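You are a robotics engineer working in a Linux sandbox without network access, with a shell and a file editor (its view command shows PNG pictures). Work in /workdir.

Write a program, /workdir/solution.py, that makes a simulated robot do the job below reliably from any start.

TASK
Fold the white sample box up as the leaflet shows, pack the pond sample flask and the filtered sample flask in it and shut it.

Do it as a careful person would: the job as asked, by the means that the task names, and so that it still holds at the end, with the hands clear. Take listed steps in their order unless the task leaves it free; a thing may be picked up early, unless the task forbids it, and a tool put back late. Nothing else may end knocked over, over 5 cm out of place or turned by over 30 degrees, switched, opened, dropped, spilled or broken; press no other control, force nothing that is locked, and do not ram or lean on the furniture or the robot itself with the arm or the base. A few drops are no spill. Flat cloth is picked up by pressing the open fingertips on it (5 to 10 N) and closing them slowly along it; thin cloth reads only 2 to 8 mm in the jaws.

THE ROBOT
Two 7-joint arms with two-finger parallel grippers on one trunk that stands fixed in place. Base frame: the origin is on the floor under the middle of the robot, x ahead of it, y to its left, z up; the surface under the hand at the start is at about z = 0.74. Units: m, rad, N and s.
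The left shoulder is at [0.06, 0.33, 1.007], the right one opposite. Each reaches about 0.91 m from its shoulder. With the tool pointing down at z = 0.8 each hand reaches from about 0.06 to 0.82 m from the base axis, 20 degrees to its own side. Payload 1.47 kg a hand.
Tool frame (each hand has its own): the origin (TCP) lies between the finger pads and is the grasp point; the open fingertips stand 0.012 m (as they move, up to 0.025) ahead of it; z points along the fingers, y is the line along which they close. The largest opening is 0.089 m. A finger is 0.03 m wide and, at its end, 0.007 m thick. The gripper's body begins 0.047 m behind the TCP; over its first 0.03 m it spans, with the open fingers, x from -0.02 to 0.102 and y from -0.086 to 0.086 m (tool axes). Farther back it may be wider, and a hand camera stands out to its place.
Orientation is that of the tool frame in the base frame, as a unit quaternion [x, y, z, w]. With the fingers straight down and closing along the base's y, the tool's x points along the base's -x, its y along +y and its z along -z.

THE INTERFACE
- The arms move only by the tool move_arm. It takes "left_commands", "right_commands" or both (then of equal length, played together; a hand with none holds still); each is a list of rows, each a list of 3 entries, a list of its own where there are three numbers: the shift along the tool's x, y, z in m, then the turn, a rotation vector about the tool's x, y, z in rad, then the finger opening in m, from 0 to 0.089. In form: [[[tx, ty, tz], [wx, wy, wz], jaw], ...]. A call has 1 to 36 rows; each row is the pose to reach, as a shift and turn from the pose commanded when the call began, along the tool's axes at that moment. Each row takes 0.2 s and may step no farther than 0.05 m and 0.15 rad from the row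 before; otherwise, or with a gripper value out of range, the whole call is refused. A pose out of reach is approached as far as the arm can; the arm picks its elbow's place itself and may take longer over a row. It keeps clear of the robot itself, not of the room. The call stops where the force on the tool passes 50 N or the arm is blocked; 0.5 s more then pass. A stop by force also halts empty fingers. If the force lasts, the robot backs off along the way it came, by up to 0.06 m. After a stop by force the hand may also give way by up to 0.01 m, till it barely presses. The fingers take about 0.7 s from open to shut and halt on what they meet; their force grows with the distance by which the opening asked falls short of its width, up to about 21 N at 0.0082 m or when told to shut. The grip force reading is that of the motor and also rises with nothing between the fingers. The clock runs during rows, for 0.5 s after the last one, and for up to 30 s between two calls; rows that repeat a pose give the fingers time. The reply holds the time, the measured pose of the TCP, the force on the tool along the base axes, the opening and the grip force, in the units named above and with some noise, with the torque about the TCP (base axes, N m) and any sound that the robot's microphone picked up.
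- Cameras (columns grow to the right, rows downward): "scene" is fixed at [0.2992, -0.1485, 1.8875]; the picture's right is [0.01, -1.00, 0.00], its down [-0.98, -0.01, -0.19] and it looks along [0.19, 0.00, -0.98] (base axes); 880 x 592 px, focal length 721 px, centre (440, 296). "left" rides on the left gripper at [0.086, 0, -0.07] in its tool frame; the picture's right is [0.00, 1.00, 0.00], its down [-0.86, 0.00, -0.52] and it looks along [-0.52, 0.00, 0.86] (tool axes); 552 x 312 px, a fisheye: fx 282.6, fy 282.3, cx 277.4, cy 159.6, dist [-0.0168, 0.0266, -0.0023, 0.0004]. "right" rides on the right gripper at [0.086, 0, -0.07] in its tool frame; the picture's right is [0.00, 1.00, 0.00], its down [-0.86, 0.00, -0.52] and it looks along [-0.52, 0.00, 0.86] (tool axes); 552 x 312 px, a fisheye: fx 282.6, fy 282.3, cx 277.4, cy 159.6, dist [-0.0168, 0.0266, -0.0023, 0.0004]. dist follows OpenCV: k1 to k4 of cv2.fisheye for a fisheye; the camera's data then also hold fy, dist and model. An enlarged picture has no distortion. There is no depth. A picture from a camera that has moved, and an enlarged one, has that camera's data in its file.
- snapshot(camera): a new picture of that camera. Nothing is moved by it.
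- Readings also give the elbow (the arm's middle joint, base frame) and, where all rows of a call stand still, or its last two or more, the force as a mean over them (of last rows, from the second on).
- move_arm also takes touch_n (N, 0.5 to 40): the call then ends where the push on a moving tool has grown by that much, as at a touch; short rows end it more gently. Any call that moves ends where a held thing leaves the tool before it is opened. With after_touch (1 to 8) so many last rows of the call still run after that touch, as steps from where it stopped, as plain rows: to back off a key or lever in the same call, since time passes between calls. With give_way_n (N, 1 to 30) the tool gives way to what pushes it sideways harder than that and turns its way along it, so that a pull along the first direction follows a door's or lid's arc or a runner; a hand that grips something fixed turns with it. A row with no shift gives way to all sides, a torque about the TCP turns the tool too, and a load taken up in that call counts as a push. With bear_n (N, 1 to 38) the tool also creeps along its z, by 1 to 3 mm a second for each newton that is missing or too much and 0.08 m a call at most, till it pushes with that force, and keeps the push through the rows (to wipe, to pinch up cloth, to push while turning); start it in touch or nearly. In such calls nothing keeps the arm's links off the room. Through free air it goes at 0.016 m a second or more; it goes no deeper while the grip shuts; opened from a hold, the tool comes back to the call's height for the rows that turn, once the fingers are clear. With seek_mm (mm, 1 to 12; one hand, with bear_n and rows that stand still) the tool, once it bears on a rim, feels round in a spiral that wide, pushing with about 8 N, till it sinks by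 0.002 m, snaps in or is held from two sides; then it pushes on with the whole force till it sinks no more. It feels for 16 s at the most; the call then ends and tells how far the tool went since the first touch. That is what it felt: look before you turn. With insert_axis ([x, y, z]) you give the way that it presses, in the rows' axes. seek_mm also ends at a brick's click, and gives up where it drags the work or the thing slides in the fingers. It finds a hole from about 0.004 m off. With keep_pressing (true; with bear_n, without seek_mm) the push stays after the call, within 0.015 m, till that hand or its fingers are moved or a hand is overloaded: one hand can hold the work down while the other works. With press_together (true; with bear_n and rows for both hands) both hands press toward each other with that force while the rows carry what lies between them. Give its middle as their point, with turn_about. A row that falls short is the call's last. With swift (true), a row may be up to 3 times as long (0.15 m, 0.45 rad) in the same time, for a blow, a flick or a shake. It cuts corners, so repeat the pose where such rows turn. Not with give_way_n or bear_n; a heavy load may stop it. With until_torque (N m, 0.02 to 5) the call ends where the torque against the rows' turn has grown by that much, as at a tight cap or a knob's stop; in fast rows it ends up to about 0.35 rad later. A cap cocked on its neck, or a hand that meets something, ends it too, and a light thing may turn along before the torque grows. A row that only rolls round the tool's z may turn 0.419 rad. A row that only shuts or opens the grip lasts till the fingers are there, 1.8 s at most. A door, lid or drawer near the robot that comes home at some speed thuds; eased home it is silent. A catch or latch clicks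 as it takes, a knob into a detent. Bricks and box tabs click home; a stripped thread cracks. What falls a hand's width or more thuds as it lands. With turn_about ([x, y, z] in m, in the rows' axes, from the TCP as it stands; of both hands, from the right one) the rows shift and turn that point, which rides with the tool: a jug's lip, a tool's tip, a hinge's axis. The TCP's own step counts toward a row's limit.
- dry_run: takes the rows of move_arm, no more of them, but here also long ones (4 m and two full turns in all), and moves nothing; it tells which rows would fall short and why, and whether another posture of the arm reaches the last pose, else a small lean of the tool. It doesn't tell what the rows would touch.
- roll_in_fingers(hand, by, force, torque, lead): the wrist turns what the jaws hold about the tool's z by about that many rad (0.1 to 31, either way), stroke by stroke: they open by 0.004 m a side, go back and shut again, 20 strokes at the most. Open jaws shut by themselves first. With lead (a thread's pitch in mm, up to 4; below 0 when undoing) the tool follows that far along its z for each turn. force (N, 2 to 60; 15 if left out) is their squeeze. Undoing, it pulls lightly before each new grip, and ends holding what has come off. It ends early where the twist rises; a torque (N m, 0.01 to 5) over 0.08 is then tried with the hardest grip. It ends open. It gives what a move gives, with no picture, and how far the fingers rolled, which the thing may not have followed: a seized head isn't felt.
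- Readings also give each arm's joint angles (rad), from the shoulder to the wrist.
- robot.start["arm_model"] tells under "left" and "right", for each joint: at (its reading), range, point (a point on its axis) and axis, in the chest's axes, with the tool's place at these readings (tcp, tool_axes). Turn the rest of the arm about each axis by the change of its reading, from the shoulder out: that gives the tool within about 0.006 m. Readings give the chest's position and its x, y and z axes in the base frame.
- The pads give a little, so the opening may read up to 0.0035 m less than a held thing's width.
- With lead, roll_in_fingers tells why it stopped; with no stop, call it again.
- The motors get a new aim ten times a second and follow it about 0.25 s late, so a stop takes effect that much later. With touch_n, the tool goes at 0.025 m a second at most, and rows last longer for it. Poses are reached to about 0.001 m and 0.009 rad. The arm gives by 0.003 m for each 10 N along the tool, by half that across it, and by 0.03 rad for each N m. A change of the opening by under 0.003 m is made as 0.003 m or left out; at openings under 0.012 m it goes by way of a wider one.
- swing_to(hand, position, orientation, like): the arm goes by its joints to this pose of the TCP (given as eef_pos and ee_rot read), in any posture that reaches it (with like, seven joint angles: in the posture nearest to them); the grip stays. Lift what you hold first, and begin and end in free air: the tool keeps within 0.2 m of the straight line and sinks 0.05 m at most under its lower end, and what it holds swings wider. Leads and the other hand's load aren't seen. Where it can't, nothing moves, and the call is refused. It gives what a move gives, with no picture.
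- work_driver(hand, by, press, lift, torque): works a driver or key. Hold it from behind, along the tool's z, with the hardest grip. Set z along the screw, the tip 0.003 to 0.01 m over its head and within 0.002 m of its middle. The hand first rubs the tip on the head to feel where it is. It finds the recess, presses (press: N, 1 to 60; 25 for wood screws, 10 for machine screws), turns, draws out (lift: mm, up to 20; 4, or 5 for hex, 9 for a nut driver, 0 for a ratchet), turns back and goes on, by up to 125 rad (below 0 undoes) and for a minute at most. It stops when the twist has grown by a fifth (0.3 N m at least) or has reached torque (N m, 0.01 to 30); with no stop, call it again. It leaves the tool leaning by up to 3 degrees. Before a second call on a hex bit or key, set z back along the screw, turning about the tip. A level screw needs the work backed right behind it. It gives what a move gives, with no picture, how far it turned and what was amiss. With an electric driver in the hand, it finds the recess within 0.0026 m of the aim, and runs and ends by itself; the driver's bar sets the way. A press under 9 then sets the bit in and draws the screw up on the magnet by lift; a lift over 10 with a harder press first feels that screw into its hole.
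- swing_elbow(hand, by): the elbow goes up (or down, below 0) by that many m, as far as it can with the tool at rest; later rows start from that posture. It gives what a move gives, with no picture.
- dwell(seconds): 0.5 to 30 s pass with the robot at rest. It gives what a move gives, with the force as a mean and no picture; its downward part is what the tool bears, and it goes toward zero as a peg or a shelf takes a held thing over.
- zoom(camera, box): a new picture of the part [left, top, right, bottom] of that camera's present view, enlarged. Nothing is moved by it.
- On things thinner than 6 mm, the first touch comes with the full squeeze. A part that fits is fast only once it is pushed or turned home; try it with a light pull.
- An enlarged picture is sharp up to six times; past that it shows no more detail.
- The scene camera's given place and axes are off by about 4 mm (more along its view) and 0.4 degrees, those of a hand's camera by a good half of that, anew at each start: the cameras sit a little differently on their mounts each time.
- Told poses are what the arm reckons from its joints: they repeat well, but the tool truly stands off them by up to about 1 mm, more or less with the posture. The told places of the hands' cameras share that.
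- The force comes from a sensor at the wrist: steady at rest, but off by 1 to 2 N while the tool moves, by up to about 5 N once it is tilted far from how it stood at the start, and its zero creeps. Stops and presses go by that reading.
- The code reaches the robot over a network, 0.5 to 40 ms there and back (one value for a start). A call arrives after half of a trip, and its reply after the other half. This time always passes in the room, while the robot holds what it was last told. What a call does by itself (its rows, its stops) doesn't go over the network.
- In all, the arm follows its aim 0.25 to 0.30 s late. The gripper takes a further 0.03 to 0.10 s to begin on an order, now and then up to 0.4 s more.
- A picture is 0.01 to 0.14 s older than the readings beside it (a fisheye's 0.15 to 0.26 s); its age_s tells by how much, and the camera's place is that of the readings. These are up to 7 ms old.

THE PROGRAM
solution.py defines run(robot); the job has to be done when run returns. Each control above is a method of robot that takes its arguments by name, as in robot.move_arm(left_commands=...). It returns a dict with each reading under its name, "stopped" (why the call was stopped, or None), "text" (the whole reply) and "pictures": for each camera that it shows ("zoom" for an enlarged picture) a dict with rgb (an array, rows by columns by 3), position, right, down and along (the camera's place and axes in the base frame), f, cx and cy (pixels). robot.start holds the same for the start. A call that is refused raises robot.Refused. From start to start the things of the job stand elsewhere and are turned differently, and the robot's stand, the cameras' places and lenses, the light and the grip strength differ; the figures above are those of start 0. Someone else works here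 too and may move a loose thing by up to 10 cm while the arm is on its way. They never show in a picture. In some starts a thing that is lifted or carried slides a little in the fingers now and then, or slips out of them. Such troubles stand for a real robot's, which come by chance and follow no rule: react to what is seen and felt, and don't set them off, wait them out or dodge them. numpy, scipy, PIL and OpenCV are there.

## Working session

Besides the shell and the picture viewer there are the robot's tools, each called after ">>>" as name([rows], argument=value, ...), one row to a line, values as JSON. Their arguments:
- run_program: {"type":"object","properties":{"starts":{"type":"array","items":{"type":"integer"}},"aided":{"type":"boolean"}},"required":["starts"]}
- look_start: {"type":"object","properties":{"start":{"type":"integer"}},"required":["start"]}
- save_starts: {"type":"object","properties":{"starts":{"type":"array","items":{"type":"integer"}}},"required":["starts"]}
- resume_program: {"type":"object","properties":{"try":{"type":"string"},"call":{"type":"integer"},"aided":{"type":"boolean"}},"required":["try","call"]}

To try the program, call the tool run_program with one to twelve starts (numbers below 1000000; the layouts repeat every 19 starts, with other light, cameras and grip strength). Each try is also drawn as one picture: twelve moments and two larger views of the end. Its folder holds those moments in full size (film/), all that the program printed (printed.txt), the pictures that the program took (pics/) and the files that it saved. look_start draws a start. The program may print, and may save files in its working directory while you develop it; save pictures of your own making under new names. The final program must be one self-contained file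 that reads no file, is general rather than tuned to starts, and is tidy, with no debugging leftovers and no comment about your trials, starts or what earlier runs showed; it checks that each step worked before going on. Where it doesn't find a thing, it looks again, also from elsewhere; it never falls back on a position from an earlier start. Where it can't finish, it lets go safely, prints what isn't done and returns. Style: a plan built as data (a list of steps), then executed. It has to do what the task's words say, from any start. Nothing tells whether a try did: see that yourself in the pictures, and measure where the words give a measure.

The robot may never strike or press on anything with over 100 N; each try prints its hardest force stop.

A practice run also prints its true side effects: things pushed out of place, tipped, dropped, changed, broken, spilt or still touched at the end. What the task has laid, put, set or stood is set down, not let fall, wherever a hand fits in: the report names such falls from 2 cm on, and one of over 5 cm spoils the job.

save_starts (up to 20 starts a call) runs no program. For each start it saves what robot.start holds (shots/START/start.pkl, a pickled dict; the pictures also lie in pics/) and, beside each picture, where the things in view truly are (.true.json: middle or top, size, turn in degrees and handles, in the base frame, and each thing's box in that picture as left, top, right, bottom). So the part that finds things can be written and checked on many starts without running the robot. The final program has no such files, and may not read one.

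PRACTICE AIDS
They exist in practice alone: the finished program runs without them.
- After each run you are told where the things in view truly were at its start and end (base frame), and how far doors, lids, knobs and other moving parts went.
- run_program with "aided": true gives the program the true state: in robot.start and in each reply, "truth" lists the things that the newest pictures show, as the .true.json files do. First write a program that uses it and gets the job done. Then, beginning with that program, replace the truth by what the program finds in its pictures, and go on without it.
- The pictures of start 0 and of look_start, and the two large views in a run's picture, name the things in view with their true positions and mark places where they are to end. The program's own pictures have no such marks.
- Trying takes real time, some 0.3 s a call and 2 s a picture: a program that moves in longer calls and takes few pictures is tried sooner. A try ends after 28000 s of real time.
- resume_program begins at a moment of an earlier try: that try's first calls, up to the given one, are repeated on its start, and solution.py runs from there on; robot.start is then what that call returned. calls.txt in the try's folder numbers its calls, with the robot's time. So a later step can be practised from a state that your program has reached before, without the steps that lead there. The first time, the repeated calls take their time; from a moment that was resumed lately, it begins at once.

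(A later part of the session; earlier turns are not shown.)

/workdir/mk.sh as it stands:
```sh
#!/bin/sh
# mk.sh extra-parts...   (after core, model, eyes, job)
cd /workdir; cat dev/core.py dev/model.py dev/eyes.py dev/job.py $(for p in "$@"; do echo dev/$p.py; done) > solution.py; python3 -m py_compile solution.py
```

```bash
cd /workdir && sed -n 1,330p dev/job.py
```

```text
def fingertip(point, rot, toward=None, jaw=0.0):
    """The pose that has the shut tip's lowest corner at the height of `point`, and its middle
    over that point or else its foremost corner in the direction `toward` level with it."""
    corners = np.array([[x, y, 0.0] for x in (-0.014, 0.014) for y in (-0.007 - jaw / 2, 0.007 + jaw / 2)]) @ rot.T
    position = np.asarray(point, float) - rot[:, 2] * reach(jaw) - UP * corners[:, 2].min()
    if toward is not None:
        position = position - toward * (corners @ toward).max()
    return position, rot, jaw


def heel(point, rot, jaw=0.0):
    """The pose that has the fingertips' edge on the side away from the camera at `point`."""
    return point - rot[:, 2] * reach(jaw) + rot[:, 0] * 0.014, rot, jaw


def blank_at(middle, yaw):
    """The flat blank with the middle of its length at this point."""
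    return Box(middle - turn(UP, yaw) @ [0, MIDDLE, 0], yaw)


# A fingertip that holds the card down: its place, its camera's side and its lean, in the box's axes.
Hold = namedtuple("Hold", "place camera lean jaw force", defaults=((0, 0), 0.0, 30))

# How a panel is folded: the hold, the middle of its free edge and how far that is from the crease, the folding
# hand's camera side, its lean, its place along the edge, and the angle from which the panel springs back upright.
Fold = namedtuple("Fold", "hold edge length camera lean aside degrees", defaults=(None,) * 3)
FOLDS = {
    **{f"{side} side": Fold(Hold((-0.045 * x, 0), (0, -1), (0, -22)), (0.146 * x, 0), 0.0595, (0, 1), (0, 15), (0, 0.028), 151)
       for side, x in SIDES.items()},
    **{f"{side} wing": Fold(Hold((-0.04 * x, 0.187), (-1, 0), (0, -24)), (0.1335 * x, 0.2155), 0.0515, (0, 1), (15 * x, 12), (0, 0), 155)
       for side, x in SIDES.items()},
    "flap": Fold(Hold((0.04, 0.19), (0, -1), (18, 0)), (0, 0.315), 0.0514, (-1, 0), (-15, 0), (-0.035, 0), 110),
    "inner wall": Fold(Hold((0, 0.045), (-1, 0), (0, 17)), (0, -0.195), 0.062, (-1, 0)),
}
FLOOR_HOLD = Hold((-0.015, -0.005), (0, -1), (0, -12), force=25)


class Job:
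    """The actions and checks that the plan is made of. The box is folded with its front wall
    toward the left hand and its lid toward the right hand."""

    front, back = HANDS

    def __init__(self, robot):
        self.arms = Arms(robot)
        self.eyes = Eyes(self.arms)
        self.box = blank_at(np.array([0.5, -0.15, TABLE]), 180)  # only where the first look is aimed
        self.edge = None
        self.flasks = {}
        self.packed = set()

    # Looking

    def clear(self, *boxes):
        """A height at which the hands pass over the box."""
        return max(TABLE + 0.17, max(box.corners()[:, 2].max() for box in (self.box, *boxes)) + 0.06)

    def withdraw(self, level, heading=90):
        """Both hands up and apart, each over its own end of the box with its camera on it."""
        arms, corners = self.arms, self.box.corners()
        low, high = corners.min(0), corners.max(0)
        x, y = np.clip((low + high)[:2] / 2, [0.4, -0.3], [0.58, 0.05])
        spots = {h: np.array([x, y + SIDE[h] * max(0.14, (high[1] - low[1]) / 2 - 0.06), level]) for h in HANDS}
        arms.follow({h: [offset(arms.aim[h], UP * max(0, level - 0.04 - arms.aim[h][0][2])), (spots[h], *arms.aim[h][1:])] for h in HANDS})
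        arms.travel({h: (spots[h], attitude(SIDE[h] * heading), OPEN) for h in HANDS}, level)

    def look(self, folds=None):
        """See where the box is and how it is folded, which may be as before, as in `folds` or neither."""
        guesses = [self.box] + ([self.box.folded(folds)] if folds else [])
        level = self.clear(*guesses) + 0.02
        for height, heading in ((level, 90), (TABLE + 0.27, 45), (TABLE + 0.27, 0)):
            self.withdraw(height, heading)
            seen = recognise(self.eyes.take(), guesses)
            if seen:
                self.box = seen
                return
        raise Trouble("the box is not to be seen")

    def survey(self):
        """Find the blank, the cameras' true places and the table's edge."""
        for hand in HANDS:
            self.arms.straighten(hand)
        self.look()
        self.box, views = Box(self.box.origin, self.box.yaw), []
        for height, heading in ((0.25, 90), (0.2, 0), (0.14, -45), (0.1, 30), (0.12, 90)):
            self.withdraw(TABLE + height, heading)
            views += self.eyes.take()
        self.box = self.eyes.calibrate(views, self.box)
        self.feel_edge()

    def surveyed(self):
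        return self.edge is not None

    def feel_edge(self):
        """Find the table's near edge with a fingertip, where the blank keeps farthest from it."""
        arms, corners = self.arms, self.box.corners()
        y = max(np.arange(-0.18, 0.05, 0.02), key=lambda y: corners[abs(corners[:, 1] - y) < 0.1, 0].min(initial=0.4))
        self.withdraw(self.clear())
        arms.travel({self.back: fingertip([0.235, y, TABLE + 0.015], attitude(-90))}, self.clear())
        if not arms.touch(self.back, -UP * 0.028) and not arms.touch(self.back, [0.25, 0, 0]):
            raise Trouble("the table's edge was not felt")
        self.edge = arms.pose(self.back)[0][0] + 0.009
        arms.follow({self.back: [offset(arms.aim[self.back], [-0.005, 0, z]) for z in (0, 0.05)]})

    def view_of(self, spot, height):
        """A picture of the table around this spot, from the left hand."""
        arms = self.arms
        home = arms.shoulder[self.front][:2] - spot[:2]
        position = np.r_[spot[:2] + unit(home) * max(0, np.linalg.norm(home) - 0.6), TABLE + height]
        arms.travel({self.front: (position, attitude(75), OPEN)}, TABLE + 0.17)
        return self.eyes.take(self.front)[0]

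    def sight(self, view, name, spot, within):
        score, centre, yaw = spot_flask(view, name, spot[:2] - within, spot[:2] + within)
        if score > 0.15:
            self.flasks[name] = centre, yaw
        return score > 0.15

    def find(self, name):
        """Look for a flask where it was last seen, then all over the table to the left of the box."""
        last = [(self.flasks[name][0], 0.17)] if name in self.flasks else []
        left = max(0.1, self.box.origin[1] + 0.1)
        spots = (0.54, 0.08), (0.54, 0.22), (0.4, -0.05), (0.66, -0.05), (0.68, 0.2), (0.4, 0.25)
        for spot, height in last + [(np.array([x, left + y]), 0.25) for x, y in spots]:
            if self.sight(self.view_of(spot, height), name, spot, 0.3):
                return self.flasks[name]
        raise Trouble("the %s is not to be seen" % name)

    def found(self, name):
        return name in self.flasks

    # Holding and letting go

    def rise(self, hand, by=0.03):
        self.arms.anchor(hand)
        self.arms.follow({hand: [offset(self.arms.aim[hand], UP * by)]}, step=0.015)
        self.arms.anchor(hand)

    def hover(self, poses):
        self.arms.travel({h: offset(pose, UP * 0.008) for h, pose in poses.items()}, self.clear())

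    def land(self, hand):
        """Bring a hovering fingertip down; tells whether it met the card or the table."""
        if self.arms.touch(hand, -UP * 0.014):
            return True
        self.arms.follow({hand: [offset(self.arms.aim[hand], UP * 0.005)]})
        return False

    def bear(self, hand, force):
        self.arms.follow({hand: [self.arms.aim[hand]] * 10}, bear_n=force, keep_pressing=True,
                         insert_axis=(self.arms.aim[hand][1].T @ -UP).tolist())

    def hold_down(self, holder, hold, other=None, landing=False):
        """Press the card on the table with one hand, while the other comes over (or lands at) its own pose."""
        poses = {holder: fingertip(self.box.at(*hold.place, CARD), self.box.attitude(hold.camera, hold.lean), jaw=hold.jaw)}
        self.hover({**poses, OTHER[holder]: other} if other else poses)
        if not self.land(holder):
            raise Trouble("the holding fingertip did not meet the card")
        if landing:
            self.land(OTHER[holder])
        self.bear(holder, hold.force)

    def release(self, hand, by=0.02, lift=0.06):
        """Open the fingers a little and draw them back along their length."""
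        arms = self.arms
        arms.anchor(hand)
        opened = offset(arms.aim[hand], 0, min(OPEN, arms.pose(hand)[2] + by))
        arms.move({hand: [opened] * 3 + [offset(opened, -opened[1][:, 2] * lift)]}, step=0.02)
        arms.anchor(hand)

    def let_go(self):
        """After trouble: set down a flask that is still held, and take the hands off, the higher one first."""
        arms = self.arms
        if arms.carrying and arms.pose(self.front)[2] > 0.01:
            arms.move({self.front: [offset(arms.aim[self.front], -UP * 0.12)]}, step=0.004, touch_n=3)
        arms.carrying = False
        for hand in sorted(HANDS, key=lambda h: -arms.pose(h)[0][2]):
            if arms.pose(hand)[0][2] < self.clear():
                self.release(hand)

    # Moving the box

    def place(self, name):
        """The bench, for the walls: near side just over the table's edge, as far right as the left hand works well.
        The stand, for the lid: near wing well over or well inside the table's edge."""
        x = self.edge + np.interp(self.edge, [0.3, 0.35], [0.125, 0.115])
        y = max(-0.19, min(-0.16, 0.33 - np.sqrt(0.66 ** 2 - (x - 0.06) ** 2)))
        if name == "stand":
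            x, y = self.edge + (0.16 if self.edge < 0.33 else 0.1), y + 0.13
        return Box([x, y, TABLE], 180)

    def lies_at(self, name, slack=0.012):
        return np.linalg.norm(self.box.origin - self.place(name).origin) < slack and abs(wrap(self.box.yaw - 180)) < 330 * slack

    def slide_to(self, name):
        if self.box.folds["far side"] > 50:
            self.slide_tray(self.place(name))
        else:
            self.slide_blank()

    def route(self):
        """The blank's poses on its way to the bench; a long turn is made where there is room for it."""
        turning = (180 - self.box.yaw + 135) % 360 - 135
        start, end = self.box.at(0, MIDDLE, 0), self.place("bench").at(0, MIDDLE, 0)
        stops = [np.r_[start, self.box.yaw], np.r_[end, self.box.yaw + turning]]
        if abs(turning) > 70:
            for left in (turning, np.clip(turning, -85, 85)):
                aside = np.interp(abs(left), [0, 85, 175], [0, 0.12, 0])
                stops.insert(-1, np.r_[max(0.45, self.edge + 0.08), end[1] + aside, end[2], stops[-1][3] - left])
        route = [self.box]
        for a, b in zip(stops, stops[1:]):
            length = np.linalg.norm((b - a) * [1, 1, 0, 0.003])
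            route += [blank_at((a + t * (b - a))[:3], (a + t * (b - a))[3]) for t in span(0, 1, 0.008 / max(length, 0.008))]
        return route

    def slide_blank(self):
        """Clamp the flat blank between two fingertips in opposite nooks of its outline, and slide
        it along its route for as long as the hands stay abreast and within reach."""
        arms, route, choices = self.arms, self.route(), []
        for s in (1, -1):
            pair = [(np.array([0.0915 * s, -0.1455, 0]), np.array([-0.7 * s, 0.7, 0])),
                    (np.array([-0.12 * s, 0.1433, 0]), np.array([0.9 * s, -0.45, 0]))]
            pair.sort(key=lambda nook: -self.box.at(*nook[0])[1])
            abreast = [b.along(*(pair[0][0] - pair[1][0]))[1] > 0.19
                       and all(arms.distance(h, b.at(*nook)) < 0.7 for h, (nook, _) in zip(HANDS, pair)) for b in route] + [False]
            choices.append((abreast.index(False), -max(self.box.at(*nook)[0] for nook, _ in pair), s, dict(zip(HANDS, pair))))
        count, _, _, nooks = max(choices)
        if not count:
            raise Trouble("the blank lies out of the hands' reach")
        route, halfway = route[:count], route[count // 2]
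        camera = {h: np.sign(halfway.along(0, 1) @ (halfway.at(*nooks[h][0]) - arms.shoulder[h] - [0, 0.1 * SIDE[h], 0])) for h in HANDS}

        def grip(box, hand, depth):
            return fingertip(box.at(*(nooks[hand][0] + nooks[hand][1] * depth)), box.attitude((0, camera[hand])))

        def slide(stages, step):
            arms.follow({h: [offset(grip(box, h, depth), UP * (sunk[h] + z)) for box, depth, z in stages] for h in HANDS}, step=step)

        self.hover({h: grip(self.box, h, -0.013) for h in HANDS})
        for hand in HANDS:
            self.land(hand)
        sunk = {h: (arms.pose(h)[0] - grip(self.box, h, 0)[0])[2] - 0.001 for h in HANDS}
        slide([(route[0], -0.013, 0), (route[0], 0.003, 0)], 0.003)
        slide([(box, 0.003, 0) for box in route], 0.01)
        self.box = route[-1]
        slide([(self.box, -0.005, 0.001), (self.box, -0.005, 0.03)], 0.008)

    def slide_tray(self, goal):
        """Pinch the far side and slide the box by it."""
        arms, box, hand = self.arms, self.box, self.back
        change = np.r_[(goal.origin - box.origin)[:2], wrap(goal.yaw - box.yaw)]
        x = -0.0865 - 0.04 * cos(box.folds["far side"])

        def pinch(t, jaw):
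            moved = box.changed(change * t)
            return offset(fingertip(moved.at(x, 0, 0.035), moved.attitude((0, 1))), 0, jaw)

        aside = np.r_[arms.aim[self.front][0][0], max(box.origin[1], goal.origin[1]) + 0.25, self.clear()]
        arms.follow({self.front: [(aside, *arms.aim[self.front][1:])]})
        arms.travel({hand: pinch(0, 0.04)}, self.clear())
        arms.follow({hand: [pinch(0, 0.0)] * 4 + [pinch(t, 0.0) for t in span(0, 1, 0.1)]}, step=0.015, swivel=0.06)
        self.box = box.changed(change)
        self.release(hand, 0.03)

    # Folding the walls, the wings and the flap

    def lift(self, name, preload=13):
        """Press a fingertip against a flat panel's edge and take the edge up by friction."""
        arms, box, fold = self.arms, self.box, FOLDS[name]
        hand = self.front if name in LATCHED else self.back
        outward = box.along(*PANELS[name][1])
        self.hold_down(OTHER[hand], fold.hold, fingertip(box.at(*fold.edge, 0) + outward * 0.007, box.attitude(fold.camera), -outward), True)
        level = arms.pose(hand)[0][2]
        arms.follow({hand: [offset(arms.aim[hand], -UP * 0.001 - outward * way) for way in (0, 0.006)]}, step=0.004)
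        for _ in range(14):
            climb = max(0.0, arms.pose(hand)[0][2] - level)
            arms.follow({hand: [offset(arms.aim[hand], -outward * 0.002 - UP * climb)] * 3})
            if arms.force(hand) @ outward > preload:
                break
        else:
            raise Trouble("the fingertip did not meet the edge of the %s" % name)
        radius = fold.length - 0.0035
        arms.follow({hand: [offset(arms.aim[hand], radius * (outward * (cos(a) - 1) + UP * sin(a))) for a in span(0, 55, 0.17 / fold.length)]})
        arms.follow({hand: [offset(arms.aim[hand], outward * 0.04 + UP * 0.005)]}, step=0.01)
        arms.anchor(hand)
        self.rise(OTHER[hand])

    def lifted(self, name):
        return self.box.height(name) > 0.017

    def crease(self, name):
        """Push a lifted panel over, far past upright, and keep it there until its crease has set."""
        arms, box, fold, hand = self.arms, self.box, FOLDS[name], self.back
        outward, length = box.along(*PANELS[name][1]), fold.length
        pivot = box.at(*np.add(fold.edge, fold.aside), CARD / 2) - outward * length

        def pushing(angle):
            if angle <= 90:
                across, high = length * cos(angle) + 0.0015 * sin(angle) + 0.005, max(0.003, length * sin(angle) - 0.026)
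            else:
                contact = length - np.interp(angle, [90, 125], [0.026, 0.015])
                across, high = contact * cos(angle) + 0.0015 * sin(angle), contact * sin(angle) - 0.0015 * cos(angle)
                across += 0.005 * max(0, (125 - angle) / 35)
            rot = box.attitude(fold.camera, np.multiply(fold.lean, np.interp(angle, [40, 105], [0, 1])))
            return fingertip(pivot + outward * across + UP * high, rot, -outward)

        self.hold_down(self.front, fold.hold, offset(pushing(20), outward * 0.012 - UP * 0.007))
        arms.follow({hand: [pushing(a) for a in span(12, fold.degrees, 8)]}, step=0.01)
        arms.wait(10)
        arms.follow({hand: [pushing(a) for a in span(fold.degrees, 60, 8)]}, step=0.02)
        arms.anchor(hand)
        self.rise(self.front)

    def turn_ears(self, end, degrees=146, slope=87):
        """Turn in the ears at one end of the box, with the fingers as a fork."""
        arms, box, y = self.arms, self.box, ENDS[end]
        hand = self.front if end == "front" else self.back
        self.hold_down(OTHER[hand], Hold((0, 0.19 if end == "front" else -0.17), (0, -y), jaw=0.07, force=20))
        for side, x in SIDES.items():
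            start = max(0, box.folds[f"{side} {end} ear"])
            if start > EAR_IN:
                continue
            axis, foot = box.along(x * cos(slope), 0, sin(slope)), box.at(0.0865 * x, 0.068 * y, CARD / 2)

            def fork(angle, jaw, slack=0.0, height=0.044):
                tip = foot + axis * height + turn(axis, x * y * angle) @ box.along(0, 0.041 * y)
                return tip + UP * reach(jaw), turn(UP, x * y * (angle + slack)) @ box.attitude((0, x * y)), jaw
```

```bash
cd /workdir && sed -n 331,630p dev/job.py
```

```text
            arms.travel({hand: fork(start, 0.035, height=0.075)}, TABLE + 0.12)
            arms.follow({hand: [fork(start, jaw) for jaw in (0.035, 0.02, 0.008, 0.008)]}, step=0.015)
            arms.follow({hand: [fork(a, 0.008, 10) for a in span(start, degrees, 7)]})
            arms.wait(8)
            arms.follow({hand: [fork(a, 0.008) for a in span(degrees, 88, 7)] + [fork(88, 0.03)] * 2 + [fork(88, 0.03, height=0.08)]}, step=0.015)
            arms.anchor(hand)
        self.rise(OTHER[hand])

    def roll_front(self):
        """Raise the front wall, roll the inner wall over the ears, then pinch and press it till its tabs click in."""
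        arms, box, hand, holder = self.arms, self.box, self.front, self.back

        def inner_finger(y, z, jaw, lean, depth=0.0, up=0.0):
            """The pose that has a point of the finger nearer the lid here: `up` from its tip, `depth` behind its pad."""
            rot = box.attitude((-1, 0), (0, -lean))
            across = rot[:, 1] * np.sign(rot[:, 1] @ box.along(0, 1))
            return box.at(-0.045, y, z) - rot[:, 2] * (reach(jaw) - up) - across * (jaw / 2 + depth), rot, jaw

        def raising(wall):
            slope = wall + np.interp(wall, [0, 15], [25, 42])
            out, up = (0.0615, 0.015) if wall <= 45 else (0.052, 0.01)
            return inner_finger(-0.0715 - 0.062 * cos(wall) - out * cos(slope), 0.0015 + 0.062 * sin(wall) + out * sin(slope),
                                0.0, np.interp(wall, [20, 45], [35, 12]), np.interp(wall, [50, 80], [0.0135, 0.007]), up)

        def rolling(bend):
            y = -0.071 + 0.037 * sin(bend) - 0.002 * cos(bend)
            z = np.interp(bend, [100, 160], [0.067, 0.063]) + 0.037 * cos(bend) + 0.002 * sin(bend)
            jaw = np.clip(y + 0.076 + max(0, 100 - bend) * 0.001, 0.013, 0.055)
            return inner_finger(y, z, jaw, np.interp(bend, [110, 170], [10, 0]), np.interp(bend, [60, 100], [0.007, 0]))

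        self.hold_down(holder, FOLDS["inner wall"].hold, offset(raising(0), box.along(0, -0.02, -0.008)))
        arms.follow({hand: [raising(a) for a in span(-4, 88, 4)]}, step=0.01)
        arms.wait(2)
        arms.follow({hand: [rolling(55)]}, step=0.005)
        arms.follow({hand: [rolling(b) for b in span(55, 170, 4)]}, step=0.01)
        for _ in range(8):
            arms.follow({hand: [inner_finger(-0.068, 0.029, 0.0, 0)] * 12})
            if arms.pose(hand)[2] < 0.011:
                break
        self.rise(holder)
        rot = box.attitude((0, 1), (17, 0))
        arms.follow({holder: [offset(arms.aim[holder], box.along(0, 0.03, 0.05))]})
        arms.follow({holder: arms.way_to(holder, fingertip(box.at(0.068, 0.06, 0.09), rot), TABLE + 0.1)
                     + [fingertip(box.at(0.068, -0.064, z), rot) for z in (0.09, 0.073)]})
        self.land(holder)
        clicks, pinch = arms.clicks, offset(arms.aim[hand], -UP * 0.01)
        self.bear(holder, 33)
        for jaw in 3 * (0.007, 0.008, 0.009, 0.01, 0.0):  # easing the pinch lets the inner wall slide down
            arms.follow({hand: [offset(pinch, 0, jaw)] * 8})
            if arms.clicks > clicks:
                break
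        else:
            raise Trouble("the inner wall's tabs did not click into their slots")
        arms.anchor(hand)
        self.rise(holder)
        arms.follow({holder: [offset(arms.aim[holder], box.along(0, 0.2, 0.05))]})
        self.release(hand)

    # The lid

    def lid_point(self, wall, lid, length, x=0.0):
        """A point on the lid's outer face, `length` from its hinge, with back wall and lid folded so far."""
        slope = wall + lid
        return self.box.at(x, 0.0715 + 0.0592 * cos(wall) + length * cos(slope) + 0.0015 * sin(slope),
                           0.0015 + 0.0592 * sin(wall) + length * sin(slope) - 0.0015 * cos(slope))

    def behind_lid(self, slope):
        """The fingertip's pose that holds the lid at this slope: 0 flat on the table, 180 shut."""
        wall = np.interp(slope, [0, 100], [0, 90])
        if slope < 65:
            point = self.lid_point(wall, slope - wall, 0.1344) - 0.016 * self.box.along(0, sin(25), cos(25))
        else:
            point = self.lid_point(wall, slope - wall, np.interp(slope, [65, 110], [0.118, 0.052]))
        return heel(point, self.box.attitude((0, 1), (0, min(25, 172 - slope))))

    def lift_lid(self):
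        """Take the lid off the table by its near wing, far enough for a fingertip to get behind it."""
        arms, box, hand = self.arms, self.box, self.back

        def lifting(slope, jaw):
            tip = self.lid_point(0.8 * slope, 0.2 * slope, 0.068, 0.083) + 0.03 * box.along(0, -sin(slope), cos(slope))
            rot = box.attitude((0, 1), (0, 30 - slope))
            return tip - rot[:, 2] * reach(0.0), rot, jaw

        self.hold_down(self.front, FLOOR_HOLD, lifting(0, 0.04))
        arms.follow({hand: [lifting(0, 0.04)] + [lifting(0, 0.0)] * 4 + [lifting(a, 0.0) for a in span(0, 52, 3)]})
        arms.wait(8)
        arms.follow({hand: [lifting(a, 0.0) for a in span(52, 25, 5)]})
        self.release(hand, 0.04, 0.05)
        self.rise(self.front)

    def raise_lid(self):
        """Push the back wall upright from behind the lid and keep it there until its crease has set."""
        arms, box, hand = self.arms, self.box, self.back
        self.hold_down(self.front, FLOOR_HOLD, offset(self.behind_lid(10), box.along(0, 0.05, -0.008)))
        arms.follow({hand: [self.behind_lid(a) for a in span(7, 102, 3)]}, step=0.015)
        arms.wait(8)
        arms.follow({hand: [self.behind_lid(a) for a in span(102, 35, 6)] + [offset(self.behind_lid(35), box.along(0, 0.07))]}, step=0.025)
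        arms.anchor(hand)
        self.rise(self.front)

    def shut(self):
        """Bring the lid over with one hand while the other stops the box and tucks the flap in, then press the lid level."""
        arms, box, helper, hand = self.arms, self.box, self.front, self.back

        def stopping(y, z, lean=40):
            return heel(box.at(0, y, z), box.attitude((0, -1), (0, -lean)), 0.05)

        def tucking(slope, flap, length):
            """The fingertips' pose on the flap's outer face, `length` from its hinge."""
            point = self.lid_point(89, slope - 89, 0.1329) + length * box.along(0, cos(slope + flap), sin(slope + flap))
            point = point + 0.0015 * box.along(0, sin(slope + flap) - sin(slope), cos(slope) - cos(slope + flap))
            return heel(point, box.attitude((0, -1), (0, -12)), 0.05)

        self.hover({helper: stopping(-0.085, 0.052), hand: offset(self.behind_lid(30), box.along(0, 0.04))})
        arms.follow({helper: [stopping(-0.0735, 0.052)], hand: [self.behind_lid(30)]}, step=0.01)
        arms.follow({hand: [self.behind_lid(a) for a in span(30, 148, 3)]}, step=0.015)
        arms.follow({helper: [stopping(-0.1, 0.075, 33), stopping(-0.105, 0.105, 26), stopping(-0.095, 0.135, 19)]
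                     + [tucking(148, a, 0.038) for a in span(30, 110, 8)]})
        slopes = span(148, 162, 2)
        arms.follow({hand: [self.behind_lid(a) for a in slopes],
                     helper: [tucking(a, 110, np.interp(a, [148, 162], [0.038, 0.028])) for a in slopes]})
        arms.follow({helper: [offset(arms.aim[helper], box.along(0, -y)) for y in (0.005, 0.01, 0.015, 0.05, 0.13)]})
        arms.follow({hand: [self.behind_lid(a) for a in span(162, 180, 2)] + [offset(self.behind_lid(180), -UP * 0.001)] * 3})
        arms.wait(5)
        self.rise(hand, 0.02)
        arms.follow({hand: [fingertip(box.at(0, -0.04, z), box.attitude((0, 1))) for z in (0.085, 0.07, 0.066, 0.063, 0.0613, 0.0613)]}, step=0.015)
        arms.wait(3)
        self.rise(hand)

    def is_level(self):
        return self.box.folds["back wall"] + self.box.folds["lid"] > 175

    # The flasks

    def room(self, centre, yaw):
        """How far the axis of a flask lying so keeps from all that the blank and the hands will sweep over."""
        swept = [box.corners() for box in self.route()]
        swept.append([self.place("bench").at(x, y, 0) for x in np.linspace(-0.125, 0.105, 9) for y in (-0.235, -0.19, -0.14)])
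        swept = cKDTree(np.vstack(swept)[:, :2])
        return np.min([swept.query(centre[..., :2] + k * np.array([cos(yaw), sin(yaw)]))[0] for k in (-0.025, 0, 0.025)], axis=0)

    def way_is_clear(self):
        return all(self.room(*flask) > 0.04 for flask in self.flasks.values())

    def park(self):
        """Lay the flask that is most in the way on the nearest bare spot of the table that is not."""
        name = min(self.flasks, key=lambda name: self.room(*self.flasks[name]))
        spots = grid((self.edge, -0.1), (0.8, 0.45), 0.004, TABLE)
        fit = (self.room(spots, 0) > 0.048) & (self.arms.distance(self.front, spots) < 0.68) & (spots[..., 0] > self.edge + 0.06)
        for other, (centre, _) in self.flasks.items():
            fit &= (other == name) | (np.linalg.norm(spots - centre, axis=-1) > 0.1)
        for y in (0.15, 0.28):
            free = spots[fit & bare(self.view_of(np.array([self.edge + 0.17, y]), 0.25), spots, 0.004)]
            if len(free):
                self.find(name)
                return self.carry(name, free[np.linalg.norm(free - self.flasks[name][0], axis=1).argmin()], 0)
        raise Trouble("there is no bare spot for the %s" % name)

    def hemmed_in(self, name):
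        """Whether the box's walls stand where the open fingers would have to go."""
        centre, yaw = self.flasks[name]
        fingers = [centre + turn(UP, yaw) @ [x, y, 0] for x in (-0.02, 0.02) for y in (-0.06, 0.06)]
        return not self.in_tray(name) and min(map(self.box.gap_to, fingers)) < 0

    def grip(self, name, opening=0.058):
        """Close the fingers on a flask's width, checking from just above that it still lies between them."""
        arms, hand = self.arms, self.front
        for _ in range(4):
            centre, yaw = self.flasks[name]
            if self.hemmed_in(name):
                raise Trouble("there is no room for the fingers between the box and the %s" % name)
            home = arms.shoulder[hand][:2] - centre[:2]
            rot = attitude(across_heading(yaw), unit(home) * np.interp(np.linalg.norm(home), [0.68, 0.8], [0, 20]))
            grasp = offset(fingertip(centre + UP * 0.005, rot, jaw=0.038), 0, opening)
            arms.travel({hand: offset(grasp, UP * 0.04)}, TABLE + 0.13)
            if not self.sight(self.eyes.take(hand)[0], name, centre, 0.15):
                self.find(name)
            elif np.linalg.norm(self.flasks[name][0] - centre) < 0.006 and abs(wrap(self.flasks[name][1] - yaw)) < 13:
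                break
        else:
            raise Trouble("the %s does not stay where it is seen" % name)
        if arms.touch(hand, -UP * 0.04):
            self.rise(hand, 0.002)
        arms.follow({hand: [offset(arms.aim[hand], 0, 0.0)]})
        if not 0.012 < arms.pose(hand)[2] < 0.045:
            raise Trouble("the fingers did not close on the %s" % name)
        return centre, across_heading(yaw)

    def carry(self, name, place, direction):
        """Carry a flask low over the table, higher only over the box's wall, and set it down at `place`."""
        arms, hand = self.arms, self.front
        centre, heading = self.grip(name)
        position, rot, _ = arms.aim[hand]
        swivel, way = across_heading(direction) - heading, []
        for t in np.r_[0, span(0, 1, 0.012 / max(np.linalg.norm(place - centre), 0.002 * abs(swivel), 0.012))]:
            spot = centre + t * (place - centre)
            spot[2] = TABLE + np.interp(self.box.gap_to(spot), [0.06, 0.08], [0.077, 0.026])
            rotation = turn(UP, t * swivel)
            way.append((spot + rotation @ (position - centre), rotation @ rot, 0.0))
        arms.carrying = True
        arms.follow({hand: way + [(place + UP * 0.015 + rotation @ (position - centre), *way[-1][1:])]}, step=0.02)
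        arms.touch(hand, -UP * 0.025)
        arms.carrying = False
        self.release(hand, 0.009, 0.1)
        self.flasks[name] = place, direction
        if np.linalg.norm(self.find(name)[0] - place) > 0.025:
            raise Trouble("the %s does not lie where it was set down" % name)

    def in_tray(self, name):
        return all(abs(self.box.local(self.flasks[name][0])[:2]) < [0.075, 0.055])

    def pack(self, name, x):
        """Lay a flask in its half of the tray. One that has fallen in is taken once more and set down."""
        self.find(name)
        if self.in_tray(name):
            self.packed.add(name)
        elif self.hemmed_in(name):
            return self.slide_to("bench")
        self.carry(name, self.box.at(x, 0.003, CARD), self.box.yaw + 90)
        self.packed.add(name)

    def is_packed(self, name, _):
        return name in self.packed and self.in_tray(name)


def across_heading(yaw):
    """Of the left hand's two headings that close the fingers across this direction, the one that suits its wrist."""
    return wrap(2 * (yaw - 45)) / 2 + 45


# A step: what it is for, its action and arguments, its check (called with the same arguments), where the box
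# has to lie for it, and the folds that it leaves, each as (least angle that will do, usual angle).
Step = namedtuple("Step", "text action arguments check place folds tries", defaults=((), None, None, {}, 4))
EAR_IN = 72


def folding(name, place, least, usual):
    return [Step("lift the " + name, Job.lift, (name,), Job.lifted, place, {name: (-10, 24)}),
            Step("fold up the " + name, Job.crease, (name,), None, place, {name: (least, usual)})]


PLAN = [
    Step("find the box and the table's edge", Job.survey, (), Job.surveyed, tries=2),
    *[Step("find the " + name, Job.find, (name,), Job.found, tries=2) for name in FLASKS],
    Step("lay the flasks out of the way", Job.park, (), Job.way_is_clear, tries=7),
    Step("lay the blank square at the table's edge", Job.slide_to, ("bench",), Job.lies_at, tries=7),
    *folding("far side", "bench", 73, 83),
    *folding("near side", "bench", 73, 84),
    *[Step("turn in the %s ears" % end, Job.turn_ears, (end,), None, "bench", {f"{side} {end} ear": (EAR_IN, 88) for side in SIDES})
      for end in ENDS],
    Step("lift the inner wall", Job.lift, ("inner wall",), Job.lifted, "bench", {"inner wall": (-30, 21)}),
    Step("fold the front wall up and latch it", Job.roll_front, (), None, "bench", {name: (a - 8, a) for name, a in LATCHED.items()}),
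    Step("make room for the lid", Job.slide_to, ("stand",), Job.lies_at),
    *folding("flap", "stand", 52, 64),
    *folding("near wing", "stand", 78, 88),
    *folding("far wing", "stand", 78, 88),
    Step("lift the lid", Job.lift_lid, (), None, "stand", {"back wall": (10, 15)}),
    Step("fold up the back wall", Job.raise_lid, (), None, "stand", {"back wall": (32, 42)}),
    *[Step("pack the " + name, Job.pack, (name, x), Job.is_packed, tries=6) for name, x in zip(FLASKS, (0.029, -0.029))],
    Step("tuck in the wings and the flap and shut the lid", Job.shut, (), Job.is_level, "stand",
         {"back wall": (82, 89), "lid": (82, 91), "flap": (40, 89), "near wing": (70, 88), "far wing": (70, 88)}),
]


def is_done(job, step):
    return (all(job.box.folds[name] > least for name, (least, _) in step.folds.items())
            and (not step.check or step.check(job, *step.arguments)))


def carry_out(job, step):
    """Act and look until the step's checks are met."""
    for attempt in range(step.tries):
        if is_done(job, step):
            return
        try:
            if step.place and not job.lies_at(step.place, 0.015 if attempt else 0.03):
                job.slide_to(step.place)
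                job.look()
            step.action(job, *step.arguments)
        except Trouble as trouble:
            print("Trying to %s: %s." % (step.text, trouble))
            job.let_go()
        job.look({name: usual for name, (_, usual) in step.folds.items()})
    if not is_done(job, step):
        raise Trouble("it did not come about in %d tries" % step.tries)


def run(robot):
    job = Job(robot)
    for number, step in enumerate(PLAN):
        try:
            carry_out(job, step)
        except Trouble as trouble:
            job.let_go()
            print("Stopped: %s. Not done: %s." % (trouble, "; ".join(left.text for left in PLAN[number:])))
            return
    print("The box is folded and shut, with both flasks in it.")
```

```bash
cd /workdir && cat dev/dbg.py dev/t9.py dev/off.py off.sh; ./mk.sh; tail -5 solution.py
```

```text
# ---------------------------------------------------------------- development only
import pickle
np.set_printoptions(precision=4,suppress=True,linewidth=200)
LOG=[]; _F=open('trace.txt','w'); NOW=['']
def say(*a): print(*a,file=_F,flush=True)
SHORT={'right side':'RS','left side':'LS','right front ear':'RFE','left front ear':'LFE','right back ear':'RBE','left back ear':'LBE','front wall':'FW','wall top':'WT','inner wall':'IW','back wall':'BW','lid':'LID','lid flap':'FL','right lid wing':'RW','left lid wing':'LW'}
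NAMES={k.replace('right','near').replace('left','far').replace('lid flap','flap').replace('lid wing','wing'):k for k in SHORT}
def truth(r): return {t['name'].replace('white sample box','box').replace('box ',''):t for t in r.get('truth',[])}
def _boxpts(lo,hi,d=.007):
    g=[np.linspace(a,b,max(2,int((b-a)/d)+2)) for a,b in zip(lo,hi)]
    P=np.stack(np.meshgrid(*g,indexing='ij'),-1); m=np.ones(P.shape[:3],bool); m[1:-1,1:-1,1:-1]=False
    return P[m]
def _cyl(r,z0,z1):
    a,z=np.meshgrid(np.linspace(0,6.28,36),np.arange(z0,z1,.008)); return np.c_[r*np.cos(a).ravel(),r*np.sin(a).ravel(),z.ravel()]
_BODY=np.vstack([_boxpts([-.035,-.052,-.15],[.035,.052,-.047]),_cyl(.04,-.18,-.15),_cyl(.048,-.29,-.18),_boxpts([.076,-.014,-.098],[.108,.014,-.065]),_boxpts([-.062,-.02,-.118],[-.035,.02,-.082]),np.linspace([.035,0,-.12],[.086,0,-.085],10)])
def hand_points(pose):
    p,R,j=pose; t=reach(j); P=[_BODY]
    ky,kz=np.interp(j,[0,.04,.089],[.053,.07,.086]),np.interp(j,[0,.04,.089],[-.04,-.048,-.068])
    for s in (1,-1):
        F=[_boxpts([-.015,j/2,t-.04],[.015,j/2+.007,t]),_boxpts([-.012,j/2,t-.045],[.012,j/2+.014,t-.01])]
        F+=[np.linspace([x,j/2+.016,t-.043],[x,ky,kz+.003],10) for x in (-.012,0,.012)]+[np.linspace([x,.05,-.08],[x,ky,kz],8) for x in (-.012,0,.012)]
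        P.append(np.vstack(F)*[1,s,1])
    return np.vstack(P)@R.T+p
_move=Arms.move
def _dbg_move(self,ways,**kw):
    n=max(len(w) for w in ways.values()); best=(9,0)
    for i in sorted(set(np.linspace(0,n-1,min(n,8)).astype(int))):
        ps={h:(ways[h][min(i,len(ways[h])-1)] if h in ways else self.pose(h)) for h in HANDS}
        if np.linalg.norm(ps['left'][0]-ps['right'][0])<.35:
            best=min(best,(cKDTree(hand_points(ps['left'])).query(hand_points(ps['right']),distance_upper_bound=.05)[0].min(),i))
    if best[0]<.012 and 'touch_n' not in kw: say(f'   !! hands {best[0]*1000:.0f} mm apart at {best[1]}/{n}')
    why=_move(self,ways,**kw)
    if 'held thing' in str(self.reply['stopped']): say('   held thing left')
    if self.reply.get('heard'): say('   heard',self.reply['heard'])
    if why and 'as was asked' not in why: say(f"   [{self.reply['time']:.0f}s] stop:",list(ways),why[:200],[(self.reply[h+'_joint angles'],self.reply[h+'_eef_pos'],self.reply[h+'_wrist_force']) for h in HANDS])
    return why
Arms.move=_dbg_move
_init=Arms.__init__
TRUTH={}
def _dbg_init(self,robot):
    if 'arm_model' not in robot.start: robot.start['arm_model']=pickle.load(open('/workdir/shots/0/start.pkl','rb'))['arm_model']
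    _init(self,robot)
Arms.__init__=_dbg_init
def _take(self,*hands):
    self.arms.wait(.5); out=[]; TRUTH.clear()
    for h in hands or HANDS:
        r=self.arms.robot.snapshot(camera=h); TRUTH.update(truth(r)); pic=r['pictures'][h]
        LOG.append(dict(pic,rgb=cv2.imencode('.png',pic['rgb'])[1],hand=h,tag=NOW[0],truth=r.get('truth'),pose=self.arms.pose(h),mount=self.mounts[h]))
        out.append(View(pic,h,self.arms.pose(h),self.mounts[h]))
    return out
Eyes.take=_take
_look=Job.look
def _dbg_look(job,folds=None):
    old=job.box; _look(job,folds); b=job.box; T=TRUTH
    LOG[-1]['seen']=LOG[-2]['seen']=(b.origin,b.yaw,b.folds); LOG[-1]['old']=LOG[-2]['old']=(old.origin,old.yaw,old.folds,folds)
    s=f"[{job.arms.reply['time']:.0f}s] #{len(LOG)-2} {NOW[0][:26]} @{b.origin[0]:.3f},{b.origin[1]:.3f},{b.yaw%360:.0f} "+' '.join(f"{SHORT[k]}={b.folds[n]:.0f}" for n,k in NAMES.items() if abs(b.folds[n]-old.folds[n])>3)
    if 'box' in T:
        e=(b.origin-T['box']['centre'])[:2]*1000; ey=wrap(b.yaw-T['box']['yaw'])
        if max(abs(e))>1.9 or abs(ey)>1: s+=f' ERR {e.round(1)} {ey:.1f}'
    bad=[f"{SHORT[k]} {b.folds[n]:.0f} is {T[k]['now']:.0f}" for n,k in NAMES.items() if k in T and abs(T[k]['now']-b.folds[n])>6]
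    say(s+(' WRONG '+', '.join(bad) if bad else ''))
Job.look=_dbg_look
_sight=Job.sight
def _dbg_sight(job,view,name,spot,within):
    ok=_sight(job,view,name,spot,within); t=TRUTH.get(name)
    if not ok: say(f'   #{len(LOG)-1} no',name,t and t['centre'])
    elif t:
        c,y=job.flasks[name]; e=np.linalg.norm((c-t['centre'])[:2])
        if e>.005 or abs(wrap(y-t['yaw']))>8 or t['tilt']: say(f'   #{len(LOG)-1} FLASK ERR',name,c,y,t['centre'],t['yaw'],t['tilt'])
    return ok
Job.sight=_dbg_sight
_carry_out=carry_out
def carry_out(job,step):
    NOW[0]=step.text; _carry_out(job,step)
    if step is PLAN[2]: say('edge',round(job.edge,3),{n[:4]:(c[:2].round(3),y) for n,(c,y) in job.flasks.items()},[(m[:3]*1000).round(1) for m in job.eyes.mounts.values()])
_print=print
def print(*a,**k):
    if 'file' not in k: _print(*a,file=_F,flush=True)
    _print(*a,**k)
_run=run
def run(robot):
    try: _run(robot)
    finally: pickle.dump(LOG,open('log.pkl','wb'))
def resumed(robot,path,index):
    import re as _re
    L=pickle.load(open(f'/workdir/runs/{path}/log.pkl','rb')); j=Job(robot); t=open(f'/workdir/runs/{path}/trace.txt').read()
    j.edge=float(_re.search(r'edge ([.\d]+)',t).group(1)); j.box=Box(*[p for p in L[:index+2] if 'seen' in p][-1]['seen'])
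    j.eyes.mounts={p['hand']:p['mount'] for p in L[:index+2]}
    for p in L[:index+2]:
        for t in p['truth'] or []:
            if t['name'] in FLASKS: j.flasks[t['name']]=np.r_[t['centre'][:2],TABLE],t['yaw']
    return j
def show(job,tag,names=('FW','WT','IW'),zoom=False):
    a=job.arms; r=a.robot.snapshot(camera='scene'); T=truth(r); b=job.box
    s=f"[{a.reply['time']:.0f}s] {tag} "+' '.join(f"{v}={T[k]['now']:.0f}" for k,v in SHORT.items() if k in T and v in names)
    if 'box' in T: s+=f" box{(b.local(T['box']['centre'])[:2]*1000).round().astype(int)}"
    for h in HANDS:
        p,R,j=a.pose(h); s+=f" {h[0]}: F{(b.axes.T@a.force(h)).round().astype(int)} tip{(b.local(p+R[:,2]*reach(j))*1000).round().astype(int)} j{j*1000:.1f} g{a.reply[h+'_grasp_force']:.0f}"
    say(s)
_follow=Arms.follow
def run(robot):
    j=resumed(robot,'056_start13',56); G=[0]
    def follow(self,ways,**kw):
        if self.carrying:
            w=ways['left']; g=G[0]; k=next(i for i,p in enumerate(w) if j.box.gap_to(p[0])<g or i==len(w)-1)
            self.move({'left':w[:k+1]+[w[k]]*3}); self.carrying=False
            self.move({'left':[offset(self.aim['left'],0,.055)]*8+[offset(self.aim['left'],UP*.04,.055)]})
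            raise Trouble('slip')
        _follow(self,ways,**kw)
    Arms.follow=follow
    for name,x,g in (('filtered sample flask',-.05,.012),('pond sample flask',.0,.012)):
        NOW[0]=name; G[0]=g
        try: j.pack(name,x)
        except Trouble as e: say(e)
    for x,y,h in ((.5,.08,.17),(.55,.12,.25),(.55,.02,.17),(.45,.1,.12),(.56,.1,.12),(.6,.2,.25)):
        j.view_of(np.array([x,y]),h); say([(t['centre'],t['yaw'],t['tilt']) for n,t in TRUTH.items() if 'flask' in n])
    pickle.dump(LOG,open('log.pkl','wb'))
# offline helpers
import pickle,sys,time
np.set_printoptions(precision=4,suppress=True,linewidth=220)
def tool_pose(p):
    A=np.array([p['right'],p['down'],p['along']]).T
    T=np.array([[0,1,0],[-.8560,0,-.5170],[-.5170,0,.8560]]).T
    R=A@T.T; return p['position']-R@[.086,0,-.07],R,OPEN
def load(path):
    L=pickle.load(open(path,'rb'))
    return L
def mkview(p,mounts=None): return View(p,p['hand'],p.get('pose') or tool_pose(p),mounts[p['hand']] if mounts else np.zeros(6))
def overlay(v,box,mode='rgb',sc=2):
    im=v.rgb if mode=='rgb' else np.repeat(np.clip(v.pale*400+60,0,255)[...,None],3,2)
    im=cv2.resize((im*(.7+.3*v.free[...,None])).astype(np.uint8),None,fx=sc,fy=sc,interpolation=cv2.INTER_LINEAR)
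    if box is None: return im
    pn,sp,px,nr,dr=v.rims(box,2)
    for p,n,d in zip(px,nr,dr.max(1)):
        q=(p+.5)*sc-.5
        cv2.circle(im,tuple(np.round(q*16).astype(int).tolist()),int(16*.6*sc),(0,255,0) if d>SHARP else (255,255,0) if d>.55*SHARP else (255,0,255),-1,cv2.LINE_AA,4)
    return im
def sheet(ims,cols):
    while len(ims)%cols: ims.append(0*ims[0])
    cv2.imwrite('/tmp/m.png',np.vstack([np.hstack(ims[i:i+cols]) for i in range(0,len(ims),cols)])[...,::-1])
def diff(b,t): return f"d=({(b.origin-t.origin)[0]*1000:+.1f},{(b.origin-t.origin)[1]*1000:+.1f},{wrap(b.yaw-t.yaw):+.2f}) "+' '.join(f"{''.join(w[0] for w in n.split())}{len(n)}:{t.folds[n]:.0f}>{b.folds[n]:.0f}" for n in b.folds if abs(b.folds[n]-t.folds[n])>3)
#!/bin/sh
cd /workdir; f=$1; shift; cat dev/core.py dev/model.py dev/eyes.py dev/off.py $f > /tmp/off_$$.py; OMP_NUM_THREADS=1 python3 /tmp/off_$$.py "$@"
        except Trouble as trouble:
            job.let_go()
            print("Stopped: %s. Not done: %s." % (trouble, "; ".join(left.text for left in PLAN[number:])))
            return
    print("The box is folded and shut, with both flasks in it.")
```

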